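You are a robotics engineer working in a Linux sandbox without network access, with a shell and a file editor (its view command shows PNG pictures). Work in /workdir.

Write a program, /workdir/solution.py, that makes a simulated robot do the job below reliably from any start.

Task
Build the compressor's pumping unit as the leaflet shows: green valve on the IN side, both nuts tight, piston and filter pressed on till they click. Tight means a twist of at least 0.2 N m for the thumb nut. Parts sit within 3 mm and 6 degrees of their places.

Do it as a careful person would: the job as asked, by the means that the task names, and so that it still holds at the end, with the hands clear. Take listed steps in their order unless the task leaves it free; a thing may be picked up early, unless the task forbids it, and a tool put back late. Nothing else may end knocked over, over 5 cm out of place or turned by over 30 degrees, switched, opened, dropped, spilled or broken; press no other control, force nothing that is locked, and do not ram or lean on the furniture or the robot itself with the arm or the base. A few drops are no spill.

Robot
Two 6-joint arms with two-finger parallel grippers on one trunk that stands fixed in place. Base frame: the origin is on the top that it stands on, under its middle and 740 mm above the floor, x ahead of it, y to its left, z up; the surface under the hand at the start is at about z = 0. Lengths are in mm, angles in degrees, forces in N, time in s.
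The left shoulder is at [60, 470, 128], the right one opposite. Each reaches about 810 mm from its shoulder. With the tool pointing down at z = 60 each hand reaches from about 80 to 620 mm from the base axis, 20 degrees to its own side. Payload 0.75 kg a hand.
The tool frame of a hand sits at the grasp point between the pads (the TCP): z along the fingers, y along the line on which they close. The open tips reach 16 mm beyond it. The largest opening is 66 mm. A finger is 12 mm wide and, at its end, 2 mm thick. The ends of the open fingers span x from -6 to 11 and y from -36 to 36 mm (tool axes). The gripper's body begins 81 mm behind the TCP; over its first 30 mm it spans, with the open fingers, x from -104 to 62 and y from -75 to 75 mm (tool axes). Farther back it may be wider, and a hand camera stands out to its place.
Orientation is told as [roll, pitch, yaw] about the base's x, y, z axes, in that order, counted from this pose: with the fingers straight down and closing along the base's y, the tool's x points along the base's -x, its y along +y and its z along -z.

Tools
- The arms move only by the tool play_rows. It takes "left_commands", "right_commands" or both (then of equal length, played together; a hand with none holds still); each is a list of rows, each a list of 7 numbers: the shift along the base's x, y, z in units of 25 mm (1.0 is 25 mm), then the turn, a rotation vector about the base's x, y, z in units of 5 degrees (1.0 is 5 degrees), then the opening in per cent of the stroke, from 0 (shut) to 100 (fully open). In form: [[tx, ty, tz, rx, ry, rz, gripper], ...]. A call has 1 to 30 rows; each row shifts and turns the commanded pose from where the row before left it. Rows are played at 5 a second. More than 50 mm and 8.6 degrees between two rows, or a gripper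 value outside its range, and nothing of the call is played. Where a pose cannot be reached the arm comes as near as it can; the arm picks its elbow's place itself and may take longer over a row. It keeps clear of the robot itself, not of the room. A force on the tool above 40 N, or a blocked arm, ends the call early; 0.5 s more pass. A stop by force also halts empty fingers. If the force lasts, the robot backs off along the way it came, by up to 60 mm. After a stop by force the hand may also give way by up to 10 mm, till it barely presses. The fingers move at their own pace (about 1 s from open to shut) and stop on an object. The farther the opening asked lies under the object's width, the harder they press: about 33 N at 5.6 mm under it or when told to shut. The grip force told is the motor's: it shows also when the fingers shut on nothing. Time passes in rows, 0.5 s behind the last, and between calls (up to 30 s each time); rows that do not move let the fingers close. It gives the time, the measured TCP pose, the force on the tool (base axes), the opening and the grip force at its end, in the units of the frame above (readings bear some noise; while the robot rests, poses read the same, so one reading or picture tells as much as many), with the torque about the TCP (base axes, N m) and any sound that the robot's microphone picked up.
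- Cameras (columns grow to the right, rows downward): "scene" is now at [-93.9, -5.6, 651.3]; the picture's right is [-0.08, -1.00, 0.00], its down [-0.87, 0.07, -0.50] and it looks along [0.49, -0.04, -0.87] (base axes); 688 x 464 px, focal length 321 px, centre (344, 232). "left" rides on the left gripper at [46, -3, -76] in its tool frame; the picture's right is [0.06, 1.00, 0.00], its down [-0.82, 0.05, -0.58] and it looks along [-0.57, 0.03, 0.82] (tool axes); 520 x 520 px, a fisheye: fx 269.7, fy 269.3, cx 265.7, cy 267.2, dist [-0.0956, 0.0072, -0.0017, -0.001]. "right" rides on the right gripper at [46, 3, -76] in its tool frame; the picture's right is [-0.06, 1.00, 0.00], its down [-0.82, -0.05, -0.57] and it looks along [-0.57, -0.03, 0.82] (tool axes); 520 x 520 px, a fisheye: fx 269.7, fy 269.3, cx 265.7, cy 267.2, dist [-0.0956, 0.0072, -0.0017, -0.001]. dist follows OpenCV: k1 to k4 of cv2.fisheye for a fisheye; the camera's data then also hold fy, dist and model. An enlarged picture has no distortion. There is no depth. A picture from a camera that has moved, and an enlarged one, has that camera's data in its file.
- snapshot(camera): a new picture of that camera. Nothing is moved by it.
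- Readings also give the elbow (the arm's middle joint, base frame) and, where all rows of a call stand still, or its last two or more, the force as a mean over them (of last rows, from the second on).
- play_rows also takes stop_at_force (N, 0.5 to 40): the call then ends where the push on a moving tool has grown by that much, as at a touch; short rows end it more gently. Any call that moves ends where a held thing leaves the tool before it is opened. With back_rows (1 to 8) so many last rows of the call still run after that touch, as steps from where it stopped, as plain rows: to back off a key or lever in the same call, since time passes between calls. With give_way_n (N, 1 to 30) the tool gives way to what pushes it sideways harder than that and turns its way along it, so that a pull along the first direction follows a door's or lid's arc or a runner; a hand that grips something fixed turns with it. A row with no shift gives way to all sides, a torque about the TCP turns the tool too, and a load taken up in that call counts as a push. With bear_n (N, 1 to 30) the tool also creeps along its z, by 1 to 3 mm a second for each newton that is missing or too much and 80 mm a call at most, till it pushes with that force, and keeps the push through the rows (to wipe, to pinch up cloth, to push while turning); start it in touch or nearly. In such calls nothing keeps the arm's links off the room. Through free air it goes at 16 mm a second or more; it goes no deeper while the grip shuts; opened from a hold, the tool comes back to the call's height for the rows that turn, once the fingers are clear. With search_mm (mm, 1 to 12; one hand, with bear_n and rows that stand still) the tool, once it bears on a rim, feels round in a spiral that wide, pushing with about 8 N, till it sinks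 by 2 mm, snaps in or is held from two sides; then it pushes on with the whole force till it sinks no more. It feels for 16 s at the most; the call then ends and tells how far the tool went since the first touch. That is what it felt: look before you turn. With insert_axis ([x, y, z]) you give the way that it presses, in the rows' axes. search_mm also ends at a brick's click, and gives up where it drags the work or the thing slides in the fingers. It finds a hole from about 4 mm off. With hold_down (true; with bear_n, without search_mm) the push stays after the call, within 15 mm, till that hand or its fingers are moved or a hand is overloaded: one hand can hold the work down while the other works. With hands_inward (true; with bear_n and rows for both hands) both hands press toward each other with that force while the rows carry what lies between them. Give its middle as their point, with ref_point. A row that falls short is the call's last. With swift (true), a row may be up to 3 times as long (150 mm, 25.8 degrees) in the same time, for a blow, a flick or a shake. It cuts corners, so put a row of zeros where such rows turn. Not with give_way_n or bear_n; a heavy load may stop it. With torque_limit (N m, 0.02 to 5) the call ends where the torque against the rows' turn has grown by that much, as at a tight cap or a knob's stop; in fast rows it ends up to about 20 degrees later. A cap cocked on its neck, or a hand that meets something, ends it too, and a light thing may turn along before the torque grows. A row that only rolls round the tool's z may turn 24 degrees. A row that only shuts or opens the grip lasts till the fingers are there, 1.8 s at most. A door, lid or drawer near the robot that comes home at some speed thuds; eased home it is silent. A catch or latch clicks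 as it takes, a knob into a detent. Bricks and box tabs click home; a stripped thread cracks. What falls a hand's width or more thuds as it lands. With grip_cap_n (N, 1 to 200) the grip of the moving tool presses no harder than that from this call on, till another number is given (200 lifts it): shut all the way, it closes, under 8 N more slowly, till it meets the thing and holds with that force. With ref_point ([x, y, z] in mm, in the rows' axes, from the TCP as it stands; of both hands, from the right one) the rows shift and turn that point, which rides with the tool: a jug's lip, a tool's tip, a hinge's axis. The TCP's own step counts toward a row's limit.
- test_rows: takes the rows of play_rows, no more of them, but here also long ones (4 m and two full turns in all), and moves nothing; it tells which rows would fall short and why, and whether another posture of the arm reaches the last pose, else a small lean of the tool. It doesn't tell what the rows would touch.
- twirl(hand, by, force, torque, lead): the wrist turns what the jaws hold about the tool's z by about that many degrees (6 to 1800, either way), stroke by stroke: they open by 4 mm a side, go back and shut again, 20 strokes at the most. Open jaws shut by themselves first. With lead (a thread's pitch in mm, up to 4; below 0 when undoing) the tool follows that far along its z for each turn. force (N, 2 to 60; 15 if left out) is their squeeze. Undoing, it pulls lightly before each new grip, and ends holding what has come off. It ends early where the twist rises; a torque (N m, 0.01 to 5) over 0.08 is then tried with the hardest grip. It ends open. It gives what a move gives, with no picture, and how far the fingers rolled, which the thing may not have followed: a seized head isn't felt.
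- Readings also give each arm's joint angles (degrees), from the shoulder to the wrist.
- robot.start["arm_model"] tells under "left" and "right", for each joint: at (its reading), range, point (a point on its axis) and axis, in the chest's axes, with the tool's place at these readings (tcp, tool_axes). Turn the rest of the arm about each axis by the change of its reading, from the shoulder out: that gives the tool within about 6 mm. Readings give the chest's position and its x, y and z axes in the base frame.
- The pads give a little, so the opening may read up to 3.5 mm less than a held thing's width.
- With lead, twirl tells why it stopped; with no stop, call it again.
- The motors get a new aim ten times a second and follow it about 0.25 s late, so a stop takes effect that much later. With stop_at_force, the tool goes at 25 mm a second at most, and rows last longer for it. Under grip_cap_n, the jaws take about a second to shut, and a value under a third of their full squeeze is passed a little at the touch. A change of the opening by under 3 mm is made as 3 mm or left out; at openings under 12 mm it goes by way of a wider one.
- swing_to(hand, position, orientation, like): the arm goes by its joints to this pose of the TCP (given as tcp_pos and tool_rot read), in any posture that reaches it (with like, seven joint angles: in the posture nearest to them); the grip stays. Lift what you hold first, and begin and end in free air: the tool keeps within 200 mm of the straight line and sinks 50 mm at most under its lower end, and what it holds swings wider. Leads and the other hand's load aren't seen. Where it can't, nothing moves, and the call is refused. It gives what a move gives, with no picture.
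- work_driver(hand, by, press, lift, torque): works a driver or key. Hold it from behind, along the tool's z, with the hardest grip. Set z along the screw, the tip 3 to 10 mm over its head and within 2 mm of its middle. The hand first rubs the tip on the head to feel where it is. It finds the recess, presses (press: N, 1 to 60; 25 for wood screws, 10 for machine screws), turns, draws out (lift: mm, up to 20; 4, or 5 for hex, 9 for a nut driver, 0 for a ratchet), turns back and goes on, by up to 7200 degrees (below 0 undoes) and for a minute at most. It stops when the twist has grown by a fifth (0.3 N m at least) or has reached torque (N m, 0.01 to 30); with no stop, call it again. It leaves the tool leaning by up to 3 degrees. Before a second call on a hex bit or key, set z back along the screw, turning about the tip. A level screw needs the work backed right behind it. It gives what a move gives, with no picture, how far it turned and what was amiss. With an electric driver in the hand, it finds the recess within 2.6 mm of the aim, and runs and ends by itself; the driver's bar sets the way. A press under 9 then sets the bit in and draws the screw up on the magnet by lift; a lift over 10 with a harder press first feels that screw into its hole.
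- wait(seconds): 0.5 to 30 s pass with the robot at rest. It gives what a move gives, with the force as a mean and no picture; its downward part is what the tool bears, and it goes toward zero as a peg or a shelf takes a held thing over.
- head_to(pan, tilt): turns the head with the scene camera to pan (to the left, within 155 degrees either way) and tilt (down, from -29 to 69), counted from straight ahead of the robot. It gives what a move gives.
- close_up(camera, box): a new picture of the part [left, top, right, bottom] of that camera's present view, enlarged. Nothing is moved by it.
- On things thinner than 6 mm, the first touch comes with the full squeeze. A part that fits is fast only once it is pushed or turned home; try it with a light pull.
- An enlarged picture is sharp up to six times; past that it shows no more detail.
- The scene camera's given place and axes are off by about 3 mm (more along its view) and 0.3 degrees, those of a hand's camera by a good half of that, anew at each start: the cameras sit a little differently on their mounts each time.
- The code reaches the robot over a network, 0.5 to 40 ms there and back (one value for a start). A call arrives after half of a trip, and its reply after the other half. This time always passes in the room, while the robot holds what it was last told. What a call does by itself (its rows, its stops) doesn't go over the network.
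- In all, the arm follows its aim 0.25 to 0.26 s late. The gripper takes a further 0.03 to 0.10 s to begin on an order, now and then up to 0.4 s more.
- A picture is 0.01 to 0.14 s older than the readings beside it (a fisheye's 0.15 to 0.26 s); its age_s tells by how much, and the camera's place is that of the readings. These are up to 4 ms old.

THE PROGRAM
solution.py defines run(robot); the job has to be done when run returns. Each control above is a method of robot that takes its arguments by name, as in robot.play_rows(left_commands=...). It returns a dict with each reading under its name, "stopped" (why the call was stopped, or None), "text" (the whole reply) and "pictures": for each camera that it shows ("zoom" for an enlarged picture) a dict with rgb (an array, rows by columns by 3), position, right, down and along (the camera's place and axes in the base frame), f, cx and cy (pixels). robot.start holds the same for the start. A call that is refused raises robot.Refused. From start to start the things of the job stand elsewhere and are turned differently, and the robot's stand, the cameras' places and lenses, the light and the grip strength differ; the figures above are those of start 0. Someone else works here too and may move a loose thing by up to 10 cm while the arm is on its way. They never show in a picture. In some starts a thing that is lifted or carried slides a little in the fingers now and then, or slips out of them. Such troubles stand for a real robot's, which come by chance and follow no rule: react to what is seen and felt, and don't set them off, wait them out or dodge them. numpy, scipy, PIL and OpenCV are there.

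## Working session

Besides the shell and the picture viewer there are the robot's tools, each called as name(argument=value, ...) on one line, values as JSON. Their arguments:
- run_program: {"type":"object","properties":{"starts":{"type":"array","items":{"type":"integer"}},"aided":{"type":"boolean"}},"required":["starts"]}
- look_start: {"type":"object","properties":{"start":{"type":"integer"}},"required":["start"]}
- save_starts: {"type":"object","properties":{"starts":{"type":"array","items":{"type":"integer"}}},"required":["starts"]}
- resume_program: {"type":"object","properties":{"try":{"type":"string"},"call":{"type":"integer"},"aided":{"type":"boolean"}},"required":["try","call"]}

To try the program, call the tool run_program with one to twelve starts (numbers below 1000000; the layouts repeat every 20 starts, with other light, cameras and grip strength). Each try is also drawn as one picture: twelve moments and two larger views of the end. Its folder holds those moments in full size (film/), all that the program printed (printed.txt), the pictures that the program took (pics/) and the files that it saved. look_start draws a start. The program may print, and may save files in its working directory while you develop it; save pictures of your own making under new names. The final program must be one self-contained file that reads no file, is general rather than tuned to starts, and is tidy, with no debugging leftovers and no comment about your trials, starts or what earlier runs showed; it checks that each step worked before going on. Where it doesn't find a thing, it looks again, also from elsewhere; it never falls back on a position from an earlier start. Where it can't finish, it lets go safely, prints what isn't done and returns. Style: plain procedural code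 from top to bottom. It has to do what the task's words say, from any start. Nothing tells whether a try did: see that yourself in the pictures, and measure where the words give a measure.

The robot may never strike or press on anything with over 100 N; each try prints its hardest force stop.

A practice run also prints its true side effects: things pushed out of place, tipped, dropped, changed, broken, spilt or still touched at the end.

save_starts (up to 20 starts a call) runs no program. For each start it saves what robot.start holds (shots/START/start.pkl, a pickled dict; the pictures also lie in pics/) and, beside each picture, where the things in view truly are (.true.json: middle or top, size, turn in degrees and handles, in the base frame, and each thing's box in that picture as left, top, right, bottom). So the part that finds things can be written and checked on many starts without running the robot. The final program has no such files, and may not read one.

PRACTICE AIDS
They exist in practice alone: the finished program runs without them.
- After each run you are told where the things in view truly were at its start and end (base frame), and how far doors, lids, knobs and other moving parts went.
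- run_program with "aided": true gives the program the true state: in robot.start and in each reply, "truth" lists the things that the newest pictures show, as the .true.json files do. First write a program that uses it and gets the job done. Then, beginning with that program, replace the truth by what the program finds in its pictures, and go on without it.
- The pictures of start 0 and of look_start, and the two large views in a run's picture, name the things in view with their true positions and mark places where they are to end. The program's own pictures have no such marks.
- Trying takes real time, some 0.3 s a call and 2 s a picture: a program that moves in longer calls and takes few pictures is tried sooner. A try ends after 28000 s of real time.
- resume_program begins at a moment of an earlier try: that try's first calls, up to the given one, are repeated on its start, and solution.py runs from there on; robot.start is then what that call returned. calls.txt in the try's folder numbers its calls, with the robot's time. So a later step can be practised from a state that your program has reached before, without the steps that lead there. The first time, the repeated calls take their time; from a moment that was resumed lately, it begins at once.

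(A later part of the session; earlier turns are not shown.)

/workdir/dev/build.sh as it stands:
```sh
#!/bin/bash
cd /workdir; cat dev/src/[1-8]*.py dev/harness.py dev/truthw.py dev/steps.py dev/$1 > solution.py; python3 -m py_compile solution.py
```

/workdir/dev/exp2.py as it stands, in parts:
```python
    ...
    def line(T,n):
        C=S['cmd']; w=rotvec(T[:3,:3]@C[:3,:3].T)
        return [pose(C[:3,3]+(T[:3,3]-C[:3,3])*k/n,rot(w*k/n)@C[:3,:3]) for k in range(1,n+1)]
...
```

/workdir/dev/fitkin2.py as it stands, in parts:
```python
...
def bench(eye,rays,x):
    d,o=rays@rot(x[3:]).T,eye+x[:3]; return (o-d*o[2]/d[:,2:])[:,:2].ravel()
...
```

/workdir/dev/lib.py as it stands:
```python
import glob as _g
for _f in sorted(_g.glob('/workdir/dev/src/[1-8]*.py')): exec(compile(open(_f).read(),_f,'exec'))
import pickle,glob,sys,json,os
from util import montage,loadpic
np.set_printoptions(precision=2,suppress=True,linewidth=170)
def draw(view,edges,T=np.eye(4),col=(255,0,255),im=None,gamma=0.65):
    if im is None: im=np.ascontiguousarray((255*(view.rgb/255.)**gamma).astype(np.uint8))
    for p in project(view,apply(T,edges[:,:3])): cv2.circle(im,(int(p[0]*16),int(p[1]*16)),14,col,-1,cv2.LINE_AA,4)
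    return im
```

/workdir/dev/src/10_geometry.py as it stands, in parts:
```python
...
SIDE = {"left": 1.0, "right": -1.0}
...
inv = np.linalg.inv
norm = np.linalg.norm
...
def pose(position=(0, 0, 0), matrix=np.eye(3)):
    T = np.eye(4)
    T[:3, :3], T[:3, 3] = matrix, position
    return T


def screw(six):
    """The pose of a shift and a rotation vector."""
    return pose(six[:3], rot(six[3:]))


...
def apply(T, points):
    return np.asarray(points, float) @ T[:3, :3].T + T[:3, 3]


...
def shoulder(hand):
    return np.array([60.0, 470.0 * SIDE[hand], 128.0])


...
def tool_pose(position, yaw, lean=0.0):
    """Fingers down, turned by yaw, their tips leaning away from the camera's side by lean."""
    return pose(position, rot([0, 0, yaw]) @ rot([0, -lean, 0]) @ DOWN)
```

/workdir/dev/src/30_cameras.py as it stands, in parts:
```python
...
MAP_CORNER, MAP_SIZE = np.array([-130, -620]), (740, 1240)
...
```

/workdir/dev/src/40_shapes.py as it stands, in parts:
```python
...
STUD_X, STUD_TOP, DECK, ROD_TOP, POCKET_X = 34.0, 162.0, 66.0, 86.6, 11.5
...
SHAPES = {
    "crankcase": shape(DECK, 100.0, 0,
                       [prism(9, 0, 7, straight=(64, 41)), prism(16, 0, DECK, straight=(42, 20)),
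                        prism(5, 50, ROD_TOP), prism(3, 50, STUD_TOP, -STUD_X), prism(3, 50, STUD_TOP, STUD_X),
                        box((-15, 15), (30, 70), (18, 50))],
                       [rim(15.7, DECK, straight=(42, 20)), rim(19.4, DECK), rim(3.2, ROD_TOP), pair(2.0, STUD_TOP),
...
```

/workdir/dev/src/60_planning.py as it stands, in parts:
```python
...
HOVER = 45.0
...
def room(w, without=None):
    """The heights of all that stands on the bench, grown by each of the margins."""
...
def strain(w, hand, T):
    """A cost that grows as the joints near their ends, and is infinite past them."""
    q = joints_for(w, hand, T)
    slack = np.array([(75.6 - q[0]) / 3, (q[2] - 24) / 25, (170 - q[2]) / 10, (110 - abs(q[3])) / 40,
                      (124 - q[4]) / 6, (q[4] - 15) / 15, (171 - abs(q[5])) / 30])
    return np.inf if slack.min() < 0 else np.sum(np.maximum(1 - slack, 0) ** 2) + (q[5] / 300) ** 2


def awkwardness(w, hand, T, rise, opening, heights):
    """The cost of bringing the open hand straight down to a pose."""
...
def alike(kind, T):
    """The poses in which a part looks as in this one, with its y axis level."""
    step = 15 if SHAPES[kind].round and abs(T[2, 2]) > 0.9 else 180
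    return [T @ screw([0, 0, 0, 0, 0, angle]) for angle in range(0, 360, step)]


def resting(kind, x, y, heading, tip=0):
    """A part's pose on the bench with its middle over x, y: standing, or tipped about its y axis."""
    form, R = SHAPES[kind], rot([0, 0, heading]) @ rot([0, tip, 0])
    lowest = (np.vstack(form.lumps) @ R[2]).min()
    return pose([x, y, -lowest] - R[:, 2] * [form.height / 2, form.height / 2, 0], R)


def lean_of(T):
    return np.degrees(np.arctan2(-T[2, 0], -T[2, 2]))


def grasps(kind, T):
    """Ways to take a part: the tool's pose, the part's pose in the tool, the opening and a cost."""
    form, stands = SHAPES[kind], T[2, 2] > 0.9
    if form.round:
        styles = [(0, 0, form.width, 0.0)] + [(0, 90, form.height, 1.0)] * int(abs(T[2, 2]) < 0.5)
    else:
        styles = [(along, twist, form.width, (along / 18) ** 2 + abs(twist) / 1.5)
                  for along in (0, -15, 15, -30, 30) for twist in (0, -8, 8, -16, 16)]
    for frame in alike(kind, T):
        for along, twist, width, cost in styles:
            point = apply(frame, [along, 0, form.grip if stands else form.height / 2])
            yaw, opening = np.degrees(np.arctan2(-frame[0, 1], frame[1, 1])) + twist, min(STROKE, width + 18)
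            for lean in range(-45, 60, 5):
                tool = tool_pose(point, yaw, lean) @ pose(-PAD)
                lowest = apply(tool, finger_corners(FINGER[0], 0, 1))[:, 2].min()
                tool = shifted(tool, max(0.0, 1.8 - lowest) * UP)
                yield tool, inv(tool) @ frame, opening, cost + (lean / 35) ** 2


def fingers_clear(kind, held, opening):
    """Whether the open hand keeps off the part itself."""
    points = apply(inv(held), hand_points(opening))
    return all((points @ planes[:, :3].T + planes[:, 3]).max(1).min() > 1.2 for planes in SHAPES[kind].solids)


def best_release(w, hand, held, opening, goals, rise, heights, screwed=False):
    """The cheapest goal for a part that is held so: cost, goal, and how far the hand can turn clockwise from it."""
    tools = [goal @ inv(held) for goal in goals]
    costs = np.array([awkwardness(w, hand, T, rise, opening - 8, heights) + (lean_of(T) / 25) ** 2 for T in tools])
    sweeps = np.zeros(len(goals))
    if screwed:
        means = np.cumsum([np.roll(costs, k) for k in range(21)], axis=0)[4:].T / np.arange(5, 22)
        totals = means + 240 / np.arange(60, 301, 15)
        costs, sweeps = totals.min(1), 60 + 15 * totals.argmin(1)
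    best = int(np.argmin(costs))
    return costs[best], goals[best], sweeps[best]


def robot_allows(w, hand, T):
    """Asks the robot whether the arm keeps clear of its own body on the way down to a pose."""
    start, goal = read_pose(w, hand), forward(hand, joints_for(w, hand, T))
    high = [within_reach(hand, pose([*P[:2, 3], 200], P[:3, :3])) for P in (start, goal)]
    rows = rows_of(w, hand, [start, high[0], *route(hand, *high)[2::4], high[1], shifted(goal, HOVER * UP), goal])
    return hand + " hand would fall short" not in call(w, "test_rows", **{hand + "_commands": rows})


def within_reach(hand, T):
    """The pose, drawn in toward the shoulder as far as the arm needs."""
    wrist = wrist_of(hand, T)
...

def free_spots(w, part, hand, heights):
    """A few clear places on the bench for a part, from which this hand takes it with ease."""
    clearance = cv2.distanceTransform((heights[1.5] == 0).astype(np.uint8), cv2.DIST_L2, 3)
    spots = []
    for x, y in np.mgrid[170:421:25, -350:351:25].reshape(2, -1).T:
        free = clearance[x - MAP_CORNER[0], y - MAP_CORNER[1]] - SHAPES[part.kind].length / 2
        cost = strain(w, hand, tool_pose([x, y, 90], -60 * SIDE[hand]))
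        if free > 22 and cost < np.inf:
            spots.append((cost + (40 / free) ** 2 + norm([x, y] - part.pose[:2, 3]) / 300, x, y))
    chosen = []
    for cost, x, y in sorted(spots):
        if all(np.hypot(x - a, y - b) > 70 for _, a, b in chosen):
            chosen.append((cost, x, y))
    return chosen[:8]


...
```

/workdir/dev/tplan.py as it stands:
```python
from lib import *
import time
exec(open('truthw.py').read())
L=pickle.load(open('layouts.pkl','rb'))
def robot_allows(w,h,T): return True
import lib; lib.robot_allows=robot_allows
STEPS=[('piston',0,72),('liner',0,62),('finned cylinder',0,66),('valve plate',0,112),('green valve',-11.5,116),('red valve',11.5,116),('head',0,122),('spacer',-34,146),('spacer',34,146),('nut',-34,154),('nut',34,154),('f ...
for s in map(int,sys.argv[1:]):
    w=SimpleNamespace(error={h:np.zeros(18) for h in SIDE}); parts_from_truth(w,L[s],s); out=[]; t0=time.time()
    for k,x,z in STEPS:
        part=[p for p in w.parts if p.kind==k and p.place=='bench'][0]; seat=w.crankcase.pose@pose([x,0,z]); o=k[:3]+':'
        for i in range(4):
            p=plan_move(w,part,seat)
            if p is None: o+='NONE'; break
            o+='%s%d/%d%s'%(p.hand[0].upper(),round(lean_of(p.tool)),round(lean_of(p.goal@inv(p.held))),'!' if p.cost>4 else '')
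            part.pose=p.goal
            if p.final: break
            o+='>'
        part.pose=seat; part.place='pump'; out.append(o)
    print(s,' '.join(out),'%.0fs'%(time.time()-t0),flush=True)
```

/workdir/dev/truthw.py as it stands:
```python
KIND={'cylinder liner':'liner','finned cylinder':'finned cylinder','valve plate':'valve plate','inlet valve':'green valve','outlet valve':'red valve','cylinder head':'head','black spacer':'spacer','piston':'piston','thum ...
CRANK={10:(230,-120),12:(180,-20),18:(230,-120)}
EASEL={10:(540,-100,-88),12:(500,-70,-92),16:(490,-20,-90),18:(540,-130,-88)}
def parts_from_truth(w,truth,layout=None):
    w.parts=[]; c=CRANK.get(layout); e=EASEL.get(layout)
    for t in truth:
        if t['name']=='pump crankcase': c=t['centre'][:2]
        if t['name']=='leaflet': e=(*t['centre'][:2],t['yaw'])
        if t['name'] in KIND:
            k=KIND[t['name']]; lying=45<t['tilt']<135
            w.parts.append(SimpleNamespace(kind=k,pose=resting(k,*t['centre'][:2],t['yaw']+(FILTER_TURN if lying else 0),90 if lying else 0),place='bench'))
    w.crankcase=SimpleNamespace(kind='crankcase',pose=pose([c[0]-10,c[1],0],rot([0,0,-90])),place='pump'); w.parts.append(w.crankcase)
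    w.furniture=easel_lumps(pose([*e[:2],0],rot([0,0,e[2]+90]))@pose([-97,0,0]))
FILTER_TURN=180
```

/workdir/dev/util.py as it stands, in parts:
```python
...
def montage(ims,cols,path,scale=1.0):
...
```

```bash
cd /workdir; head -60 runs/027_start0/printed.txt | cut -c1-150; cd dev; python3 -c "
from util import *
montage(['/workdir/runs/027_start0/fit%03d.jpg'%i for i in (8,9,10,11)],4,'/tmp/m.png',0.7)"
```

```text
nut right 25.000000000000004 True 90 24.99999999999588
[0]  locate nut [ 0.1 -1.9  0.4] 0.98
  settle [ 0.9 -1.9  8.3] [-0.1  0.4 -0.2]
  gripped 24.8 33.1 [-0.3  0.7 -0.7]
[1]  hold [ 1.   0.8 -0.2] [ 0.2  0.3 -0. ] 0.99 24.8
[2]  hold [0.  0.  0.1] [ 0.  0. -0.] 1.0 24.8
[3]  pump [-0.1 -0.2  0.2] [ 0.  -0.   0.2] 0.95 39
  settle [-1.9  0.8  8.2] [ 1.8 -0.5  0.8] [-0.9  1.   0.4] [-0.4 -0.8 -1.2]
  sink 9>4.4 5>0.1 left 6.2 [7.6, 8.8, 7.5]
  foot at [-33.    0.4 160.2]
  stroke 91 91 -0.26 [ 8.1  0.6 17.5] 25.0 [-3.2, -12.6, 0.7]
  stroke 91 182 -0.16 [ 1.6  0.9 13.7] 24.8 [-4.2, -14.3, 0.3]
  stroke 91 272 -0.14 [ 4.9  0.8 18.2] 25.0 [-5.5, -14.6, 0.3]
  stroke 91 363 -0.14 [ 3.8  0.9 17.1] 24.8 [-4.9, -16.4, 0.0]
  stroke 91 455 -0.14 [ 3.3  1.  17.5] 24.8 [-7.7, -19.8, -0.1]
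  stroke 91 546 -0.19 [ 6.3  0.8 14.4] 24.7 [-7.5, -18.8, -0.1]
  stroke 91 637 -0.15 [ 3.5  0.8 15.8] 24.8 [-7.6, -19.8, 0.1]
  stroke 91 728 -0.13 [ 4.9  0.7 15.1] 25.0 [-7.5, -19.1, 0.4]
  stroke 90 818 -0.08 [ 5.7  0.3 15.2] 25.0 [-8.4, -19.7, 0.7]
  stroke 91 909 -0.11 [ 5.2  0.5 14.8] 24.8 [-7.1, -16.1, 0.6]
  stroke 91 1000 -0.14 [ 5.1  0.4 15.1] 24.8 [-7.2, -19.2, -0.9]
  stroke 91 1092 -0.18 [ 4.4  0.3 15.1] 24.7 [-8.4, -18.2, -0.6]
  stroke 91 1183 -0.19 [ 2.3  0.2 13.7] 24.8 [-5.9, -16.1, 0.3]
  stroke 91 1274 -0.12 [ 2.3  0.1 14.1] 25.0 [-9.4, -20.9, 0.1]
  stroke 91 1365 -0.14 [ 5.8  0.1 14. ] 25.0 [-7.5, -17.2, 0.6]
  stroke 91 1456 -0.16 [ 1.6  0.1 14.2] 24.8 [-7.7, -18.0, 0.4]
  stroke 91 1546 -0.12 [ 2.9  0.1 14. ] 25.0 [-6.2, -15.5, -0.7]
  stroke 90 1637 -0.09 [ 4.7 -0.  14. ] 25.0 [-4.6, -12.7, -0.6]
  stroke 91 1728 -0.19 [ 3.5 -0.  13.1] 24.8 [-5.0, -14.3, -0.3]
  stroke 91 1819 -0.17 [ 2.  -0.4 12.5] 24.7 [-5.4, -17.4, -0.3]
  stroke 91 1910 -0.17 [ 1.2 -0.2 12.7] 24.8 [-8.8, -19.8, 0.4]
  stroke 91 2000 -0.15 [ 3.5 -0.4 12.3] 25.0 [-6.8, -16.0, -0.1]
  stroke 90 2091 -0.01 [ 1.9 -0.5 11.6] 24.8 [-7.0, -15.8, -0.3]
  >> 386 play_rows stopped in row 3 (right hand): the torque grew by the amount asked; the commanded pose is 
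  stroke 5 2096 -0.17 [ 1.3 -0.6 12.8] 25.0 [-9.1, -11.3, -1.9]
  firm [1.7 1.6 1.5 1.6 1.  1. ] 24.8
  stroke 29 2125 0.1 [ 4.1 -0.6 14.5] 24.8 [6.8, 10.7, 1.1]
  firm [1.5 2.9] 24.7
True
== checkpoint 9 call 402 t 621.9
nut right 5.0 True 180 5.000000000025248
[4]  locate nut [-0.4 -1.8  0.4] 1.0
  settle [-1.  -1.1  8.6] [ 0.4 -1.2 -1.4]
  gripped 24.7 33.3 [ 3.9 -2.6 -2.1]
[5]  hold [ 1.  -3.8 -0.1] [-0.5  0.1 -0. ] 0.95 24.7
[6]  hold [-0.1  0.   0.1] [0.3 0.  0. ] 0.97 24.7
[7]  pump [-0.7  0.7 -0.1] [0.  0.  0.2] 0.91 93
  settle [ 0.5 -0.3  8.7] [-0.8 -0.5  0.2]
  sink 9>5.8 5>-0.0 5>-0.0 left 6.5 [7.6, 11.3, 10.7]
  foot at [ 35.4  -0.4 160.5]
  stroke 180 180 -0.05 [ 3.1  0.5 15.6] 24.8 [-8.0, -15.3, 6.5]
  stroke 180 360 0.02 [ 6.1 -0.1 15.6] 24.7 [2.0, 2.5, 4.0]
  stroke 180 541 -0.01 [ 3.3  0.2 13.2] 24.7 [-4.7, -9.0, 0.6]
  stroke 180 721 0.0 [ 4.4  0.3 13.7] 24.8 [-2.8, -8.1, 0.1]
  stroke 180 901 -0.07 [ 2.8  0.3 14.2] 24.8 [-7.6, -14.8, -0.4]
  stroke 180 1081 -0.03 [ 5.3  0.5 13.4] 24.7 [-5.8, -14.2, -0.2]
  stroke 181 1262 -0.06 [ 3.4  0.5 12.3] 24.7 [-7.6, -14.4, 0.4]
  stroke 180 1443 -0.0 [ 2.9  0.5 12.5] 24.8 [-8.0, -16.3, -0.5]
  stroke 181 1623 -0.05 [ 4.7  1.  11.8] 24.7 [-8.4, -17.9, -1.3]
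  stroke 180 1804 0.05 [ 2.4  1.1 12. ] 24.8 [-6.8, -14.8, 0.0]
```

View /tmp/m.png

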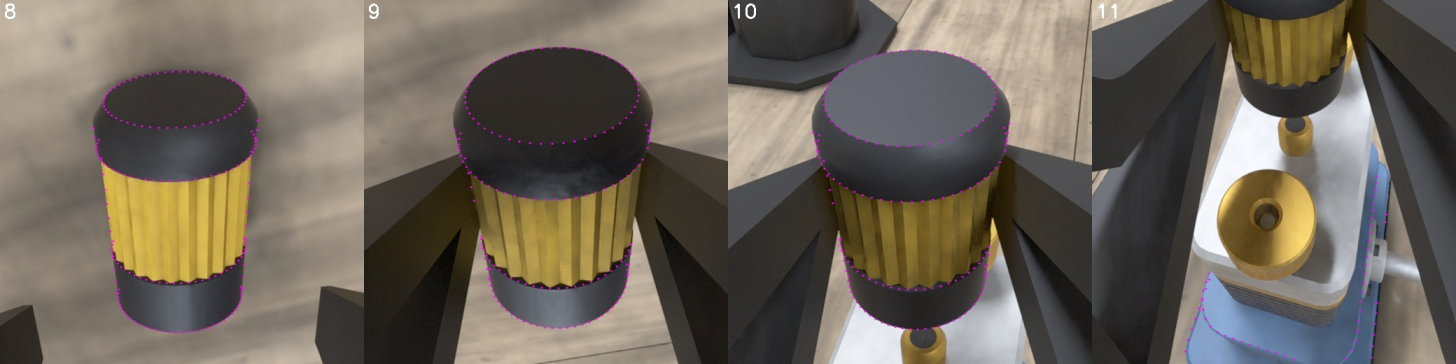

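View /workdir/runs/027_start0/film.png

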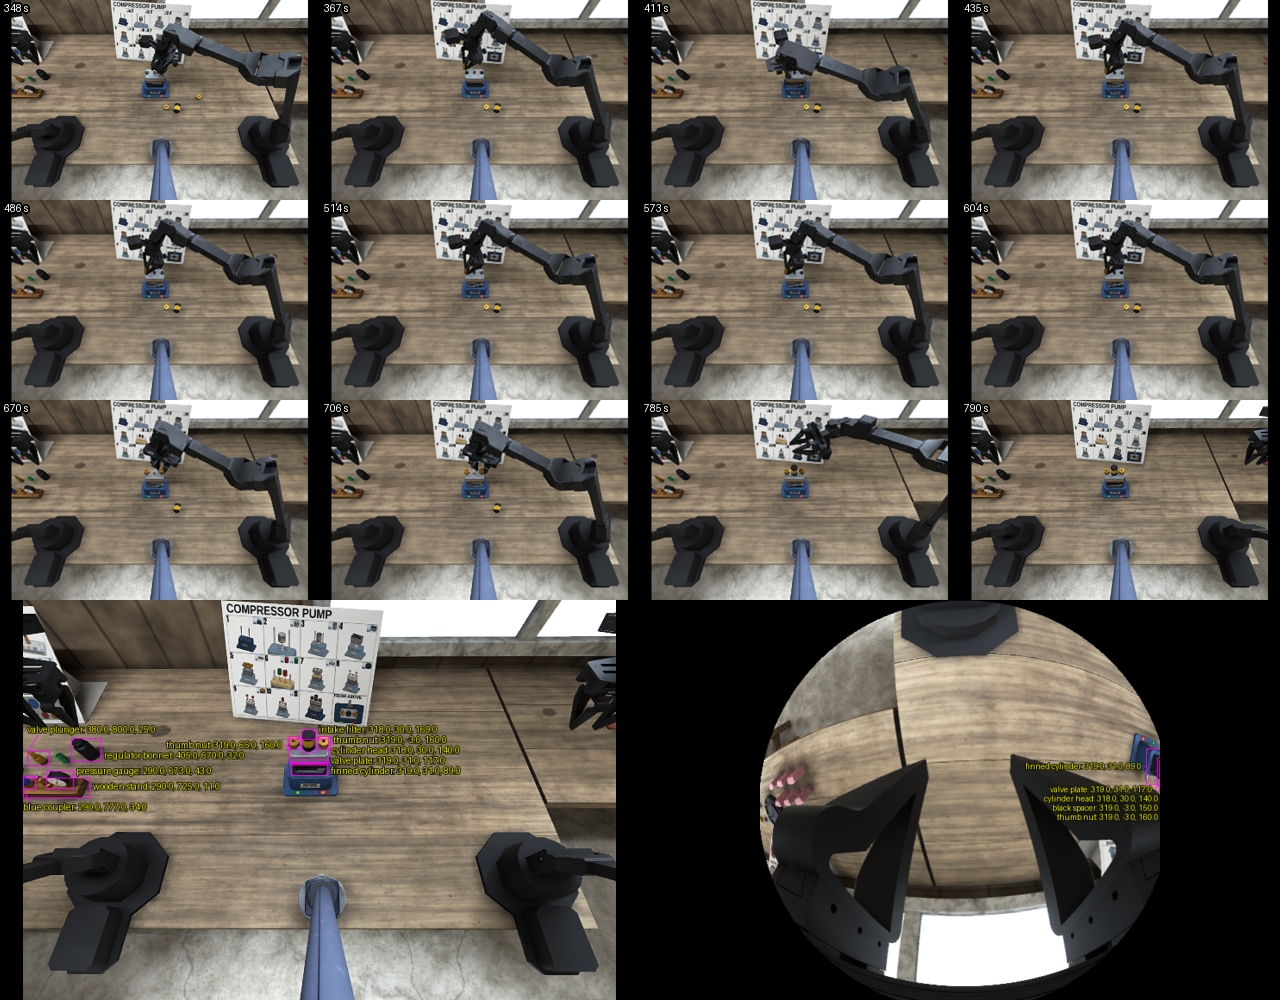

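```bash
cd /workdir/dev
python3 - <<'EOF'
s=open('src/60_planning.py').read()
s=s.replace("max(0.0, 1.8 - lowest)","max(0.0, 2.8 - lowest)")
a=s.index('def best_release'); b=s.index('def robot_allows')
s=s[:a]+'''def best_release(w, hand, held, opening, goals, rise, heights, screwed=False):
    """The cheapest goal for a part that is held so: cost, goal, and how far the hand can turn clockwise from it."""
    costs = np.array([awkwardness(w, hand, goal @ inv(held), rise, opening - 8, heights) for goal in goals])
    sweeps = np.zeros(len(goals))
    if screwed:
        means = np.cumsum([np.roll(costs, k) for k in range(21)], axis=0)[4:].T / np.arange(5, 22)
        totals = means + 450 / np.arange(60, 301, 15)
        costs, sweeps = totals.min(1), 60 + 15 * totals.argmin(1)
    best = int(np.argmin(costs))
    return costs[best], goals[best], sweeps[best]


def best_mounting(w, kind, hand, held, opening, seat, heights):
    """The like for its seat on the pump, where the hand should lean as little as it can."""
    lean = abs(lean_of(seat @ inv(held)))
    if lean > (36 if SHAPES[kind].round else 51):
        return np.inf, None, 0
    cost, goal, sweep = best_release(w, hand, held, opening, alike(kind, seat), STUD_TOP + 20 - seat[2, 3], heights,
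                                     kind == "nut")
    return cost + (lean / (15 if kind == "nut" else 25)) ** 2, goal, sweep


'''+s[b:]
a=s.index('def free_spots')
s=s[:a]+'''def resting_places(w, part, mounting, heights):
    """Clear places for a part on the bench, cheapest first: the cost of going on from there, and its poses."""
    kind, places = part.kind, []
    clearance = cv2.distanceTransform((heights[1.5] == 0).astype(np.uint8), cv2.DIST_L2, 3)
    for x, y in np.mgrid[170:421:36, -360:361:36].reshape(2, -1).T:
        free = clearance[x - MAP_CORNER[0], y - MAP_CORNER[1]] - SHAPES[kind].length / 2
        cost = min(mounting[hand] + strain(w, hand, tool_pose([x, y, 90], -60 * SIDE[hand])) for hand in SIDE)
        cost += 2.5 + (40 / max(free, 1)) ** 2 + norm([x, y] - part.pose[:2, 3]) / 300
        if free > 22 and cost < np.inf:
            places.append((cost, [resting(kind, x, y, heading) for heading in range(0, 360, 15)]))
    places.sort(key=lambda place: place[0])
    if part.pose[2, 2] < 0.9:
        for cost, upright in places[:40:2]:
            for hand in SIDE:
                x, y = upright[0][:2, 3]
                outward = np.degrees(np.arctan2(y - shoulder(hand)[1], x - shoulder(hand)[0]))
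                for heading in (outward, outward + 180):
                    lying = resting(kind, x, y, heading, 90)
                    places.append((cost + 8 + raising_cost(w, kind, hand, lying, heading, heights), [lying]))
    return sorted((place for place in places if place[0] < np.inf), key=lambda place: place[0])


def raising_cost(w, kind, hand, lying, heading, heights):
    """The cost of standing a lying part up where it lies."""
    upright, costs = resting(kind, *apply(lying, [0, 0, SHAPES[kind].height / 2])[:2], heading), [np.inf]
    for tool, held, opening, _ in grasps(kind, lying):
        for goal in (upright, upright @ screw([0, 0, 0, 0, 0, 180])):
            after = goal @ inv(held)
            if max(abs(lean_of(tool)), abs(lean_of(after))) < 56 and tool[:3, 1] @ after[:3, 1] > 0.9:
                costs.append(sum(awkwardness(w, hand, T, HOVER, opening, heights) for T in (tool, after)))
    return min(costs)


def plan_move(w, part, seat):
    """The best next move for a part: onto its seat, or to a better place on the bench. None if there is none."""
    kind, heights = part.kind, room(w, part)
    mounting = {hand: min(best_mounting(w, kind, hand, held, opening, seat, heights)[0] + cost
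                          for tool, held, opening, cost in grasps(kind, resting(kind, 0, 0, 0))
                          if not SHAPES[kind].round or tool[1, 1] > 0.999) for hand in SIDE}
    places, onwards = resting_places(w, part, mounting, heights), {}

    def onward(hand, held, opening):
        best = (*best_mounting(w, kind, hand, held, opening, seat, heights), True)
        for place_cost, goals in places:
            lean = lean_of(goals[0] @ inv(held))
            if abs(lean) < 56 and place_cost + (lean / 50) ** 2 < best[0]:
                cost, goal, _ = best_release(w, hand, held, opening, goals, HOVER, heights)
                best = min(best, (place_cost + (lean / 50) ** 2 + cost, goal, 0, False), key=lambda way: way[0])
        return best

    picks = [SimpleNamespace(hand=hand, tool=tool, held=held, opening=opening,
                             cost=cost + awkwardness(w, hand, tool, HOVER, opening, heights))
             for tool, held, opening, cost in grasps(kind, part.pose) for hand in SIDE]
    picks = sorted((pick for pick in picks if pick.cost < np.inf), key=lambda pick: pick.cost)
    for _ in range(40):
        best, best_total = None, np.inf
        for pick in picks:
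            if pick.cost + min(mounting.values()) - 1 < best_total:
                key = (pick.hand, *np.round(pick.held[:3], 2).ravel())
                if key not in onwards:
                    clear = fingers_clear(kind, pick.held, pick.opening)
                    onwards[key] = onward(pick.hand, pick.held, pick.opening) if clear else (np.inf, None, 0, False)
                cost, pick.goal, pick.sweep, pick.final = onwards[key]
                if pick.cost + cost < best_total:
                    best, best_total = pick, pick.cost + cost
        if best is None or robot_allows(w, best.hand, best.tool):
            return best
        picks = [pick for pick in picks if pick is not best]
    return None


'''
open('src/60_planning.py','w').write(s)
s=open('tplan.py').read()
s=s.replace("            part.pose=p.goal\n","            if p.sweep: o+='s%d'%p.sweep\n            tw=np.degrees(np.arcsin(abs(p.held[1,0]))) if not SHAPES[k].round else 0\n            if tw>1: o+='t%d'%round(tw)\n            if not p.final and p.goal[2,2]<.9: o+='lie'\n            part.pose=p.goal\n").replace("print(s,","print(s,w.crankcase.pose[:2,3].astype(int),")
open('tplan.py','w').write(s)
EOF
export OMP_NUM_THREADS=1; (timeout 560 python3 tplan.py 0 1 2 3 4 5 6 7 8 9 > /tmp/p1.txt 2>&1 &) ; timeout 560 python3 tplan.py 10 11 12 13 14 15 16 17 18 19 > /tmp/p2.txt 2>&1; sleep 15; cat /tmp/p1.txt /tmp/p2.txt
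```

```text
0 [320  30] pis:L-5/-5 lin:L5/5 fin:L5/5 val:R15/15 gre:R15/15 red:R10/10 hea:R15/15 spa:R20/20 spa:R5/5 nut:R5/5>L0/0s300 nut:R0/0s300 fil:NONE 15s
1 [270  80] pis:L-5/-5 lin:L-15/-15 fin:L0/0 val:L0/0 gre:R-20/-20 red:R15/15 hea:L10/10 spa:R25/25 spa:L0/0 nut:L5/5s300 nut:R15/15s120 fil:R55/-35 16s
2 [270  80] pis:L-5/-5 lin:L0/0 fin:L0/0 val:L5/5 gre:R-20/-20 red:R15/15 hea:R25/25 spa:R25/25 spa:L10/10 nut:L25/25s300 nut:R15/15s120 fil:NONE 10s
3 [270  80] pis:L-5/-5 lin:L0/0 fin:L0/0 val:L0/0 gre:L-25/-25 red:R15/15 hea:R20/20 spa:R25/25 spa:R10/10 nut:L0/0s300 nut:L5/5s300 fil:R55/-35 16s
4 [120  30] pis:L-25/-25 lin:L-25/-25 fin:L0/0>L0/0>L0/0>L0/0> val:L0/0>L0/0>L0/0>L0/0> gre:R-25/-25 red:NONE hea:R20/20>L0/0>L0/0>L0/0> spa:L-45/-45>L-15/-15 spa:NONE nut:L20/20s90 nut:R-25/-25s90 fil:R55/-35 26s
5 [220 -20] pis:L-5/-5 lin:L-15/-15 fin:L5/5 val:L10/10 gre:L10/10 red:R15/15 hea:R-35/-35 spa:R0/0 spa:R0/0 nut:R0/0s300 nut:R0/0s300 fil:R40/-50!>R0/0 11s
6 [220 -20] pis:L-5/-5 lin:L5/5 fin:L5/5 val:L15/15 gre:R0/0 red:R-5/-5 hea:R0/0 spa:R0/0 spa:R0/0 nut:R0/0s300 nut:R0/0s300 fil:NONE 15s
7 [270 -20] pis:L-5/-5 lin:L10/10 fin:L10/10 val:L5/5 gre:L15/15 red:L15/15 hea:R0/0 spa:R5/5 spa:R0/0 nut:R0/0s300 nut:R5/5s300 fil:NONE 12s
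10 [ 220 -120] pis:L30/30 lin:L25/25 fin:R0/0 val:L25/25 gre:R0/0 red:R0/0 hea:R0/0 spa:R0/0 spa:R-5/-5 nut:R-5/-5s300 nut:R0/0s300 fil:NONE 9s
11 [320  30] pis:L-5/-5 lin:L10/10 fin:L10/10 val:L0/0 gre:R15/15 red:L5/5 hea:R15/15 spa:L0/0 spa:R5/5 nut:R0/0>L0/0s300 nut:R0/0s300 fil:R55/-35 12s
12 [170 -20] pis:L15/15 lin:L15/15 fin:L40/40! val:R15/15 gre:R-15/-15 red:R10/10 hea:R15/15 spa:R-10/-10 spa:R-5/-5 nut:NONE nut:R-40/-40>R0/0s300 fil:R55/-35 10s
13 [270  30] pis:R-5/-5 lin:L0/0 fin:L0/0 val:L0/0 gre:R10/10 red:L5/5 hea:R10/10 spa:R20/20 spa:R0/0 nut:R20/20s105 nut:R15/15s225 fil:R-35/55>R10/10 13s
14 [320  30] pis:L-5/-5 lin:L5/5 fin:L5/5 val:L0/0 gre:L10/10 red:R10/10 hea:R15/15 spa:R20/20 spa:R5/5 nut:L25/25s240 nut:R0/0s300 fil:R55/-35 14s
15 [220  30] pis:L-5/-5 lin:L0/0 fin:L0/0 val:L40/40!t8 gre:R10/10 red:R5/5 hea:L5/5 spa:R20/20 spa:R0/0 nut:NONE nut:R0/0s300 fil:L40/-50>R5/5 12s
16 [170 -20] pis:L15/15 lin:R10/10 fin:L20/20 val:L45/45!t8 gre:R10/10 red:R10/10 hea:R15/15 spa:R-20/-20 spa:R-5/-5 nut:R-10/-10s120 nut:R50/50>R0/0s300 fil:NONE 9s
17 [270  80] pis:L-5/-5 lin:L-15/-15 fin:L0/0 val:L0/0 gre:L10/10 red:L0/0 hea:R20/20 spa:L0/0 spa:R10/10 nut:R0/0>L5/5s300 nut:L-10/-10s300 fil:R-35/55>L5/5 15s
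18 [ 220 -120] pis:R-5/-5 lin:L30/30 fin:L30/30!t16 val:L25/25 gre:R0/0 red:R0/0 hea:R0/0 spa:R0/0 spa:R0/0 nut:R0/0s300 nut:R0/0s300 fil:NONE 11s
19 [170 -20] pis:L15/15 lin:L15/15 fin:L45/45! val:L20/20 gre:R10/10 red:R10/10 hea:R-35/-35!t16 spa:R-10/-10 spa:R5/5 nut:R-10/-10s120 nut:R-35/-35>R0/0s300 fil:R40/-50>R10/10 16s
```

```bash
cd /workdir/dev; cat /tmp/p1.txt | tail -2; cat > t2.py <<'EOF'
from lib import *
exec(open('truthw.py').read())
L=pickle.load(open('layouts.pkl','rb'))
ims=[]
for s in range(20):
    w=SimpleNamespace(error={h:np.zeros(18) for h in SIDE}); parts_from_truth(w,L[s],s)
    H=room(w)[1.5]; im=np.dstack([np.where(H>0,np.clip(200-H,60,200),255)]*3).astype(np.uint8)
    for h in SIDE:
        p=shoulder(h)[:2]; d=np.array([np.cos(np.radians(76)),-SIDE[h]*np.sin(np.radians(76))])
        cv2.line(im,tuple((p-MAP_CORNER)[::-1].astype(int)),tuple((p+d*600-MAP_CORNER)[::-1].astype(int)),(0,0,255),2)
    im=np.ascontiguousarray(im[::-1,::-1])
    for p in w.parts:
        u=(MAP_SIZE-(p.pose[:2,3]-MAP_CORNER))[::-1].astype(int); cv2.putText(im,p.kind[:3],(u[0]+8,u[1]-8),0,.9,(255,0,0),2)
    cv2.putText(im,str(s),(20,50),0,1.6,(0,120,0),3); ims.append(im[:,60:-60])
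montage(ims,4,'/tmp/m.png',0.44)
EOF
python3 t2.py
```

```text
8 [320  30] pis:L-5/-5 lin:L5/5 fin:L5/5 val:L0/0 gre:R15/15 red:L10/10 hea:R15/15 spa:R20/20 spa:R10/10 nut:L15/15s300 nut:R0/0s300 fil:L40/-50>L5/5 17s
9 [220 -70] pis:R-5/-5 lin:L15/15 fin:L15/15 val:R15/15 gre:R0/0 red:R0/0 hea:R-35/-35!t16 spa:R-20/-20 spa:R10/10 nut:R-15/-15s210 nut:R0/0s300 fil:NONE 14s
```

View /tmp/m.png

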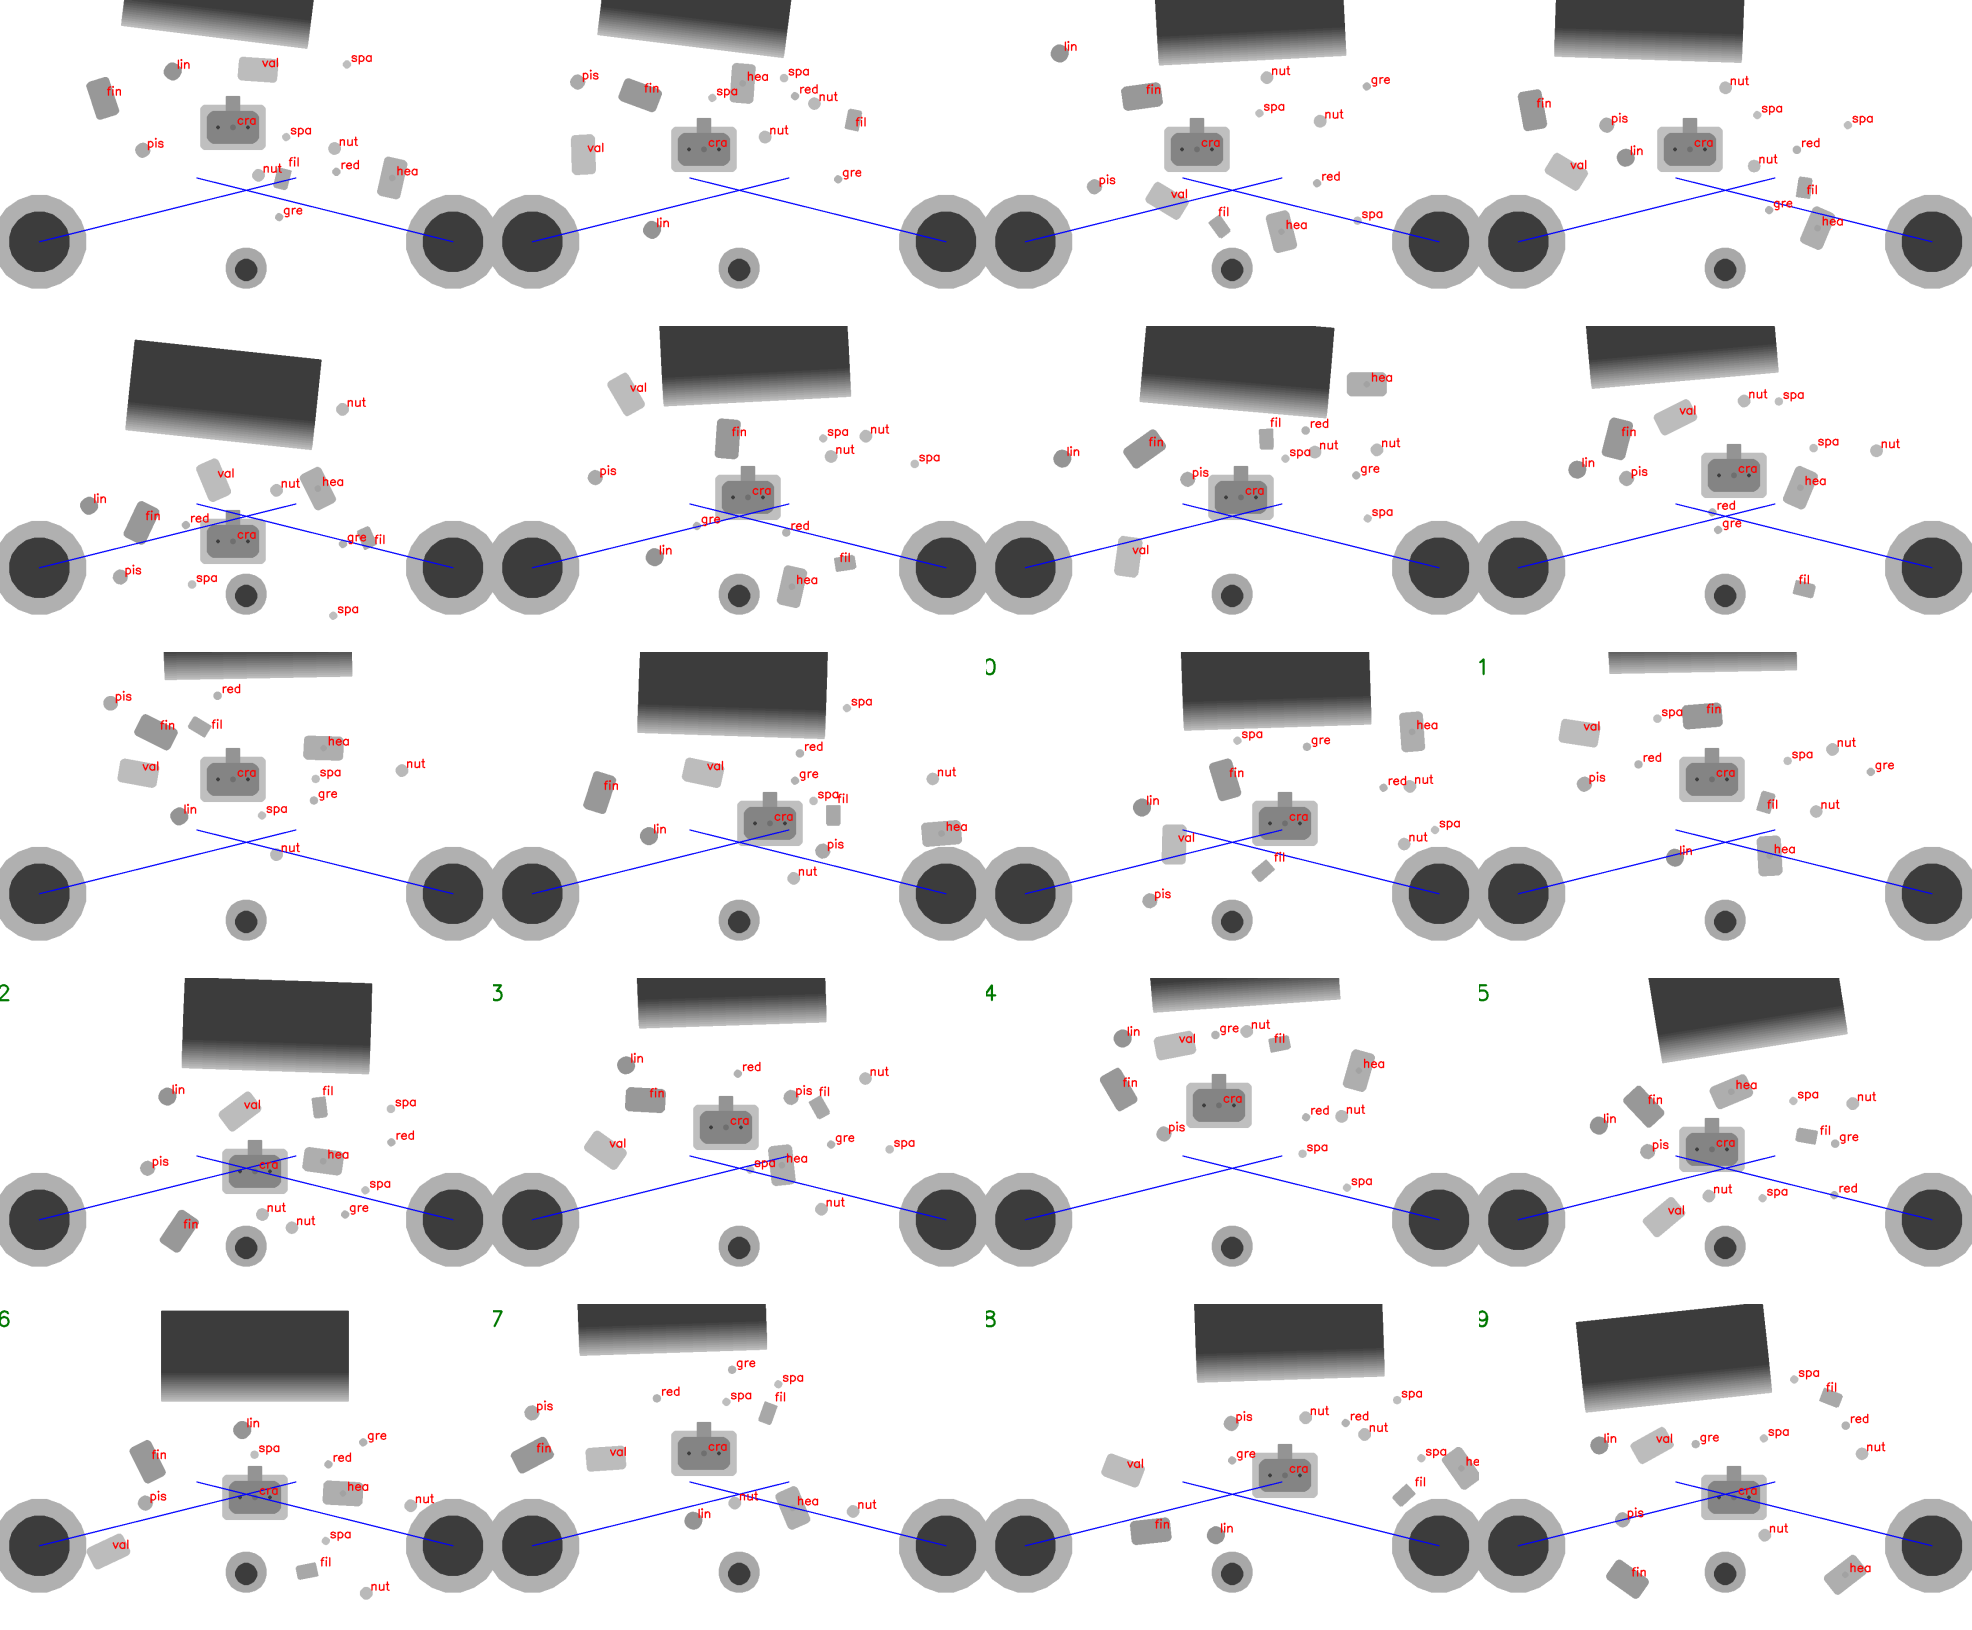

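```bash
cd /workdir; grep -l swing_to runs/*/solution.py; for r in 010_start2 011_start2 012_start2 013_start2 014_start2 015_start10 016_start1; do echo "== $r"; awk '/^def run/,0' runs/$r/solution.py | tail -22 | cut -c1-200 | head -0; head -c 900 runs/$r/printed.txt; echo; done 2>&1 | cut -c1-260 | head -70; python3 -c "
import pickle
s=pickle.load(open('shots/0/start.pkl','rb'))
for j in s['arm_model']['left']['joints']: print(j)
"
```

```text
runs/014_start2/solution.py
== 010_start2
{'left': array([0.15, 0.36, 1.58]), 'right': array([-0.34,  0.9 ,  0.13])} {'left': array([-1.3 ,  0.04,  0.13,  1.3 ,  1.38,  0.06,  3.95,  0.04,  1.44, -0.04,  0.02, -0.42,  0.15,  0.35,  1.58, -0.07,  0.14, -0.23]), 'right': array([-0.13,  0.14,  0.14,  1.5
skip finned cylinder 40
skip valve plate 0
skip valve plate -70
skip valve plate -130

== 011_start2
{'stopped': None, 'text': "right hand would fall short: row 2, 3 (row 2: the arm would meet the robot's body; short by 70.0 mm and 0.0 degrees; no clear posture reaches the last pose from here; it does with the tool turned by [0.0, 30.0, 0.0] degrees about the
== 012_start2

== 013_start2

== 014_start2
left 74 every row is in reach
left 78 left : row 2 (row 2: BODY; short by 8.0 mm and 2.0 degrees; no clear posture reaches the last pose from here; it does with the tool turned by [-3.0, 15.0, 0.0] degrees about the base axes)
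left 85 left : row 2 (row 2: BODY; short by 41.0 mm and 9.0 degrees; no clear posture reaches the last pose from here; it does with the tool turned by [-1.0, 15.0, 0.0] degrees about the base axes)
left 95 left : row 2 (row 2: BODY; short by 87.0 mm and 19.0 degrees; no clear posture reaches the last pose from here; it does with the tool turned by [3.0, 30.0, 0.0] degrees about the base axes)
left 105 left : row 2 (row 2: BODY; short by 128.0 mm and 28.0 degrees; no clear posture reaches the last pose from here)
left 115 left : row 2 (row 2: BODY; short by 168.0 mm and 38.0 degrees; no clear posture reaches the last pose from here)
left 130 left : row 2 (row 2: BOD
== 015_start10
b 100 0 0 0 140 | b 100 0 90 0 174 | b 100 0 160 0 155 | b 100 0 0 -15 126 | b 100 0 0 -30 120 | b 100 0 160 15 139 | b 100 0 160 35 130 | b 100 25 0 0 140 | b 100 25 90 0 178 | b 100 25 160 0 155 | b 100 25 0 -15 126 | b 100 25 0 -30 121 | b 100 25 160 15 130
== 016_start1
None [ 61.9 -22.1 120.4  77.5  29.3 -82.6]
None [  61.8  -20.1  129.6  124.2   34.8 -162.8]
None [ 62.1 -21.  124.6  93.2  28.  -37.4]
None [  60.8  -21.3  122.1   87.6   31.4 -132.6]
Traceback (most recent call last):
  File "<string>", line 4, in <module>
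    for j in s['arm_model']['left']['joints']: print(j)
             ~~~~~~~~~~~~~~~~~~~~~~^^^^^^^^^^
KeyError: 'joints'
```

```bash
cd /workdir; cat runs/014_start2/printed.txt | cut -c1-330 | tail -32; awk '/^def run/,0' runs/014_start2/solution.py | cut -c1-220; python3 -c "
import pickle
s=pickle.load(open('shots/0/start.pkl','rb'))
print(s['arm_model']['left'])
"
```

```text
left 74 every row is in reach
left 78 left : row 2 (row 2: BODY; short by 8.0 mm and 2.0 degrees; no clear posture reaches the last pose from here; it does with the tool turned by [-3.0, 15.0, 0.0] degrees about the base axes)
left 85 left : row 2 (row 2: BODY; short by 41.0 mm and 9.0 degrees; no clear posture reaches the last pose from here; it does with the tool turned by [-1.0, 15.0, 0.0] degrees about the base axes)
left 95 left : row 2 (row 2: BODY; short by 87.0 mm and 19.0 degrees; no clear posture reaches the last pose from here; it does with the tool turned by [3.0, 30.0, 0.0] degrees about the base axes)
left 105 left : row 2 (row 2: BODY; short by 128.0 mm and 28.0 degrees; no clear posture reaches the last pose from here)
left 115 left : row 2 (row 2: BODY; short by 168.0 mm and 38.0 degrees; no clear posture reaches the last pose from here)
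left 130 left : row 2 (row 2: BODY; short by 228.0 mm and 52.0 degrees; no clear posture reaches the last pose from here)
left 160 left : row 1, 2 (row 1: BODY; short by 27.0 mm and 6.0 degrees; no clear posture reaches the last pose from here)
right 74 every row is in reach
right 78 right : row 2 (row 2: BODY; short by 9.0 mm and 2.0 degrees; no clear posture reaches the last pose from here; it does with the tool turned by [-8.0, 13.0, 0.0] degrees about the base axes)
right 85 right : row 2 (row 2: BODY; short by 41.0 mm and 9.0 degrees; no clear posture reaches the last pose from here; it does with the tool turned by [1.0, 15.0, 0.0] degrees about the base axes)
right 95 right : row 2 (row 2: BODY; short by 87.0 mm and 19.0 degrees; no clear posture reaches the last pose from here; it does with the tool turned by [-3.0, 30.0, 0.0] degrees about the base axes)
right 105 right : row 2 (row 2: BODY; short by 127.0 mm and 28.0 degrees; no clear posture reaches the last pose from here)
right 115 right : row 2 (row 2: BODY; short by 168.0 mm and 38.0 degrees; no clear posture reaches the last pose from here)
right 130 right : row 2 (row 2: BODY; short by 229.0 mm and 53.0 degrees; no clear posture reaches the last pose from here)
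right 160 right : row 1, 2 (row 1: BODY; short by 26.0 mm and 6.0 degrees; no clear posture reaches the last pose from here)
left 85 refused it found no way there; nothing moved
left 110 refused it found no way there; nothing moved
right 85 refused it found no way there; nothing moved
right 110 refused it found no way there; nothing moved
def run(robot):
    w=new_world(robot)
    for hand in SIDE: move(w,hand,park_pose(hand))
    def test(h,*goals):
        path=[read_pose(w,h)]+list(goals)
        rows=[[float(v) for v in [*(B[:3, 3] - A[:3, 3]) / 25, *rotvec(B[:3, :3] @ A[:3, :3].T) / 5, 100]] for A,B in zip(path,path[1:])]
        return robot.test_rows(**{h+'_commands':rows})['text']
    for h,s in SIDE.items():
      for j1 in (74,78,85,95,105,115,130,160):
        p=shoulder(h)*[1,1,0]+rot([0,0,-s*j1])@[260,0,100]
        t=test(h,tool_pose(shoulder(h)*[1,1,0]+rot([0,0,-s*j1/2])@[260,0,150],-s*j1/2),tool_pose(p,-s*j1))
        print(h,j1,t.replace("the arm would meet the robot's body",'BODY').replace('hand would fall short','')[:200])
    for h,s in SIDE.items():
      for j1 in (85,110):
        p=shoulder(h)*[1,1,0]+rot([0,0,-s*j1])@[240,0,150]
        try:
            r=robot.swing_to(hand=h,position=[float(v) for v in p],orientation=[0,0,-s*j1]); print(h,j1,r[h+'_joint angles'],r['stopped'])
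        except robot.Refused as e: print(h,j1,'refused',e)
{'at': [54.17, 29.23, 0.0, 46.8, 0.04, 104.99, 53.87], 'range': [[-175.0, 175.0], [-104.0, 70.0], [0.0, 0.0], [2.0, 178.0], [-175.0, 175.0], [-105.0, 126.0], [-175.0, 175.0]], 'point': [[60.0, 470.0, -48.0], [60.0, 470.0, 0.0], [60.0, 470.0, 0.0], [176.2, 309.1, 232.8], [289.8, 151.7, 281.0], [346.6, 73.1, 305.2], [345.5, 74.5, 200.4]], 'axis': [[0.0, 0.0, -1.0], [0.8107, 0.5854, 0.0], [0.0, 0.0, 0.0], [0.8107, 0.5854, 0.0], [-0.5681, 0.7868, -0.2414], [0.8108, 0.5853, -0.0007], [0.011, -0.0141, 0.9998]], 'slides': [False, False, False, False, False, False, False], 'tcp': [344.5, 75.9, 105.5], 'tool_axes': [[-0.9999, 0.0045, 0.0103], [0.0047, 0.9999, 0.014], [-0.0102, 0.0141, -0.9998]]}
```

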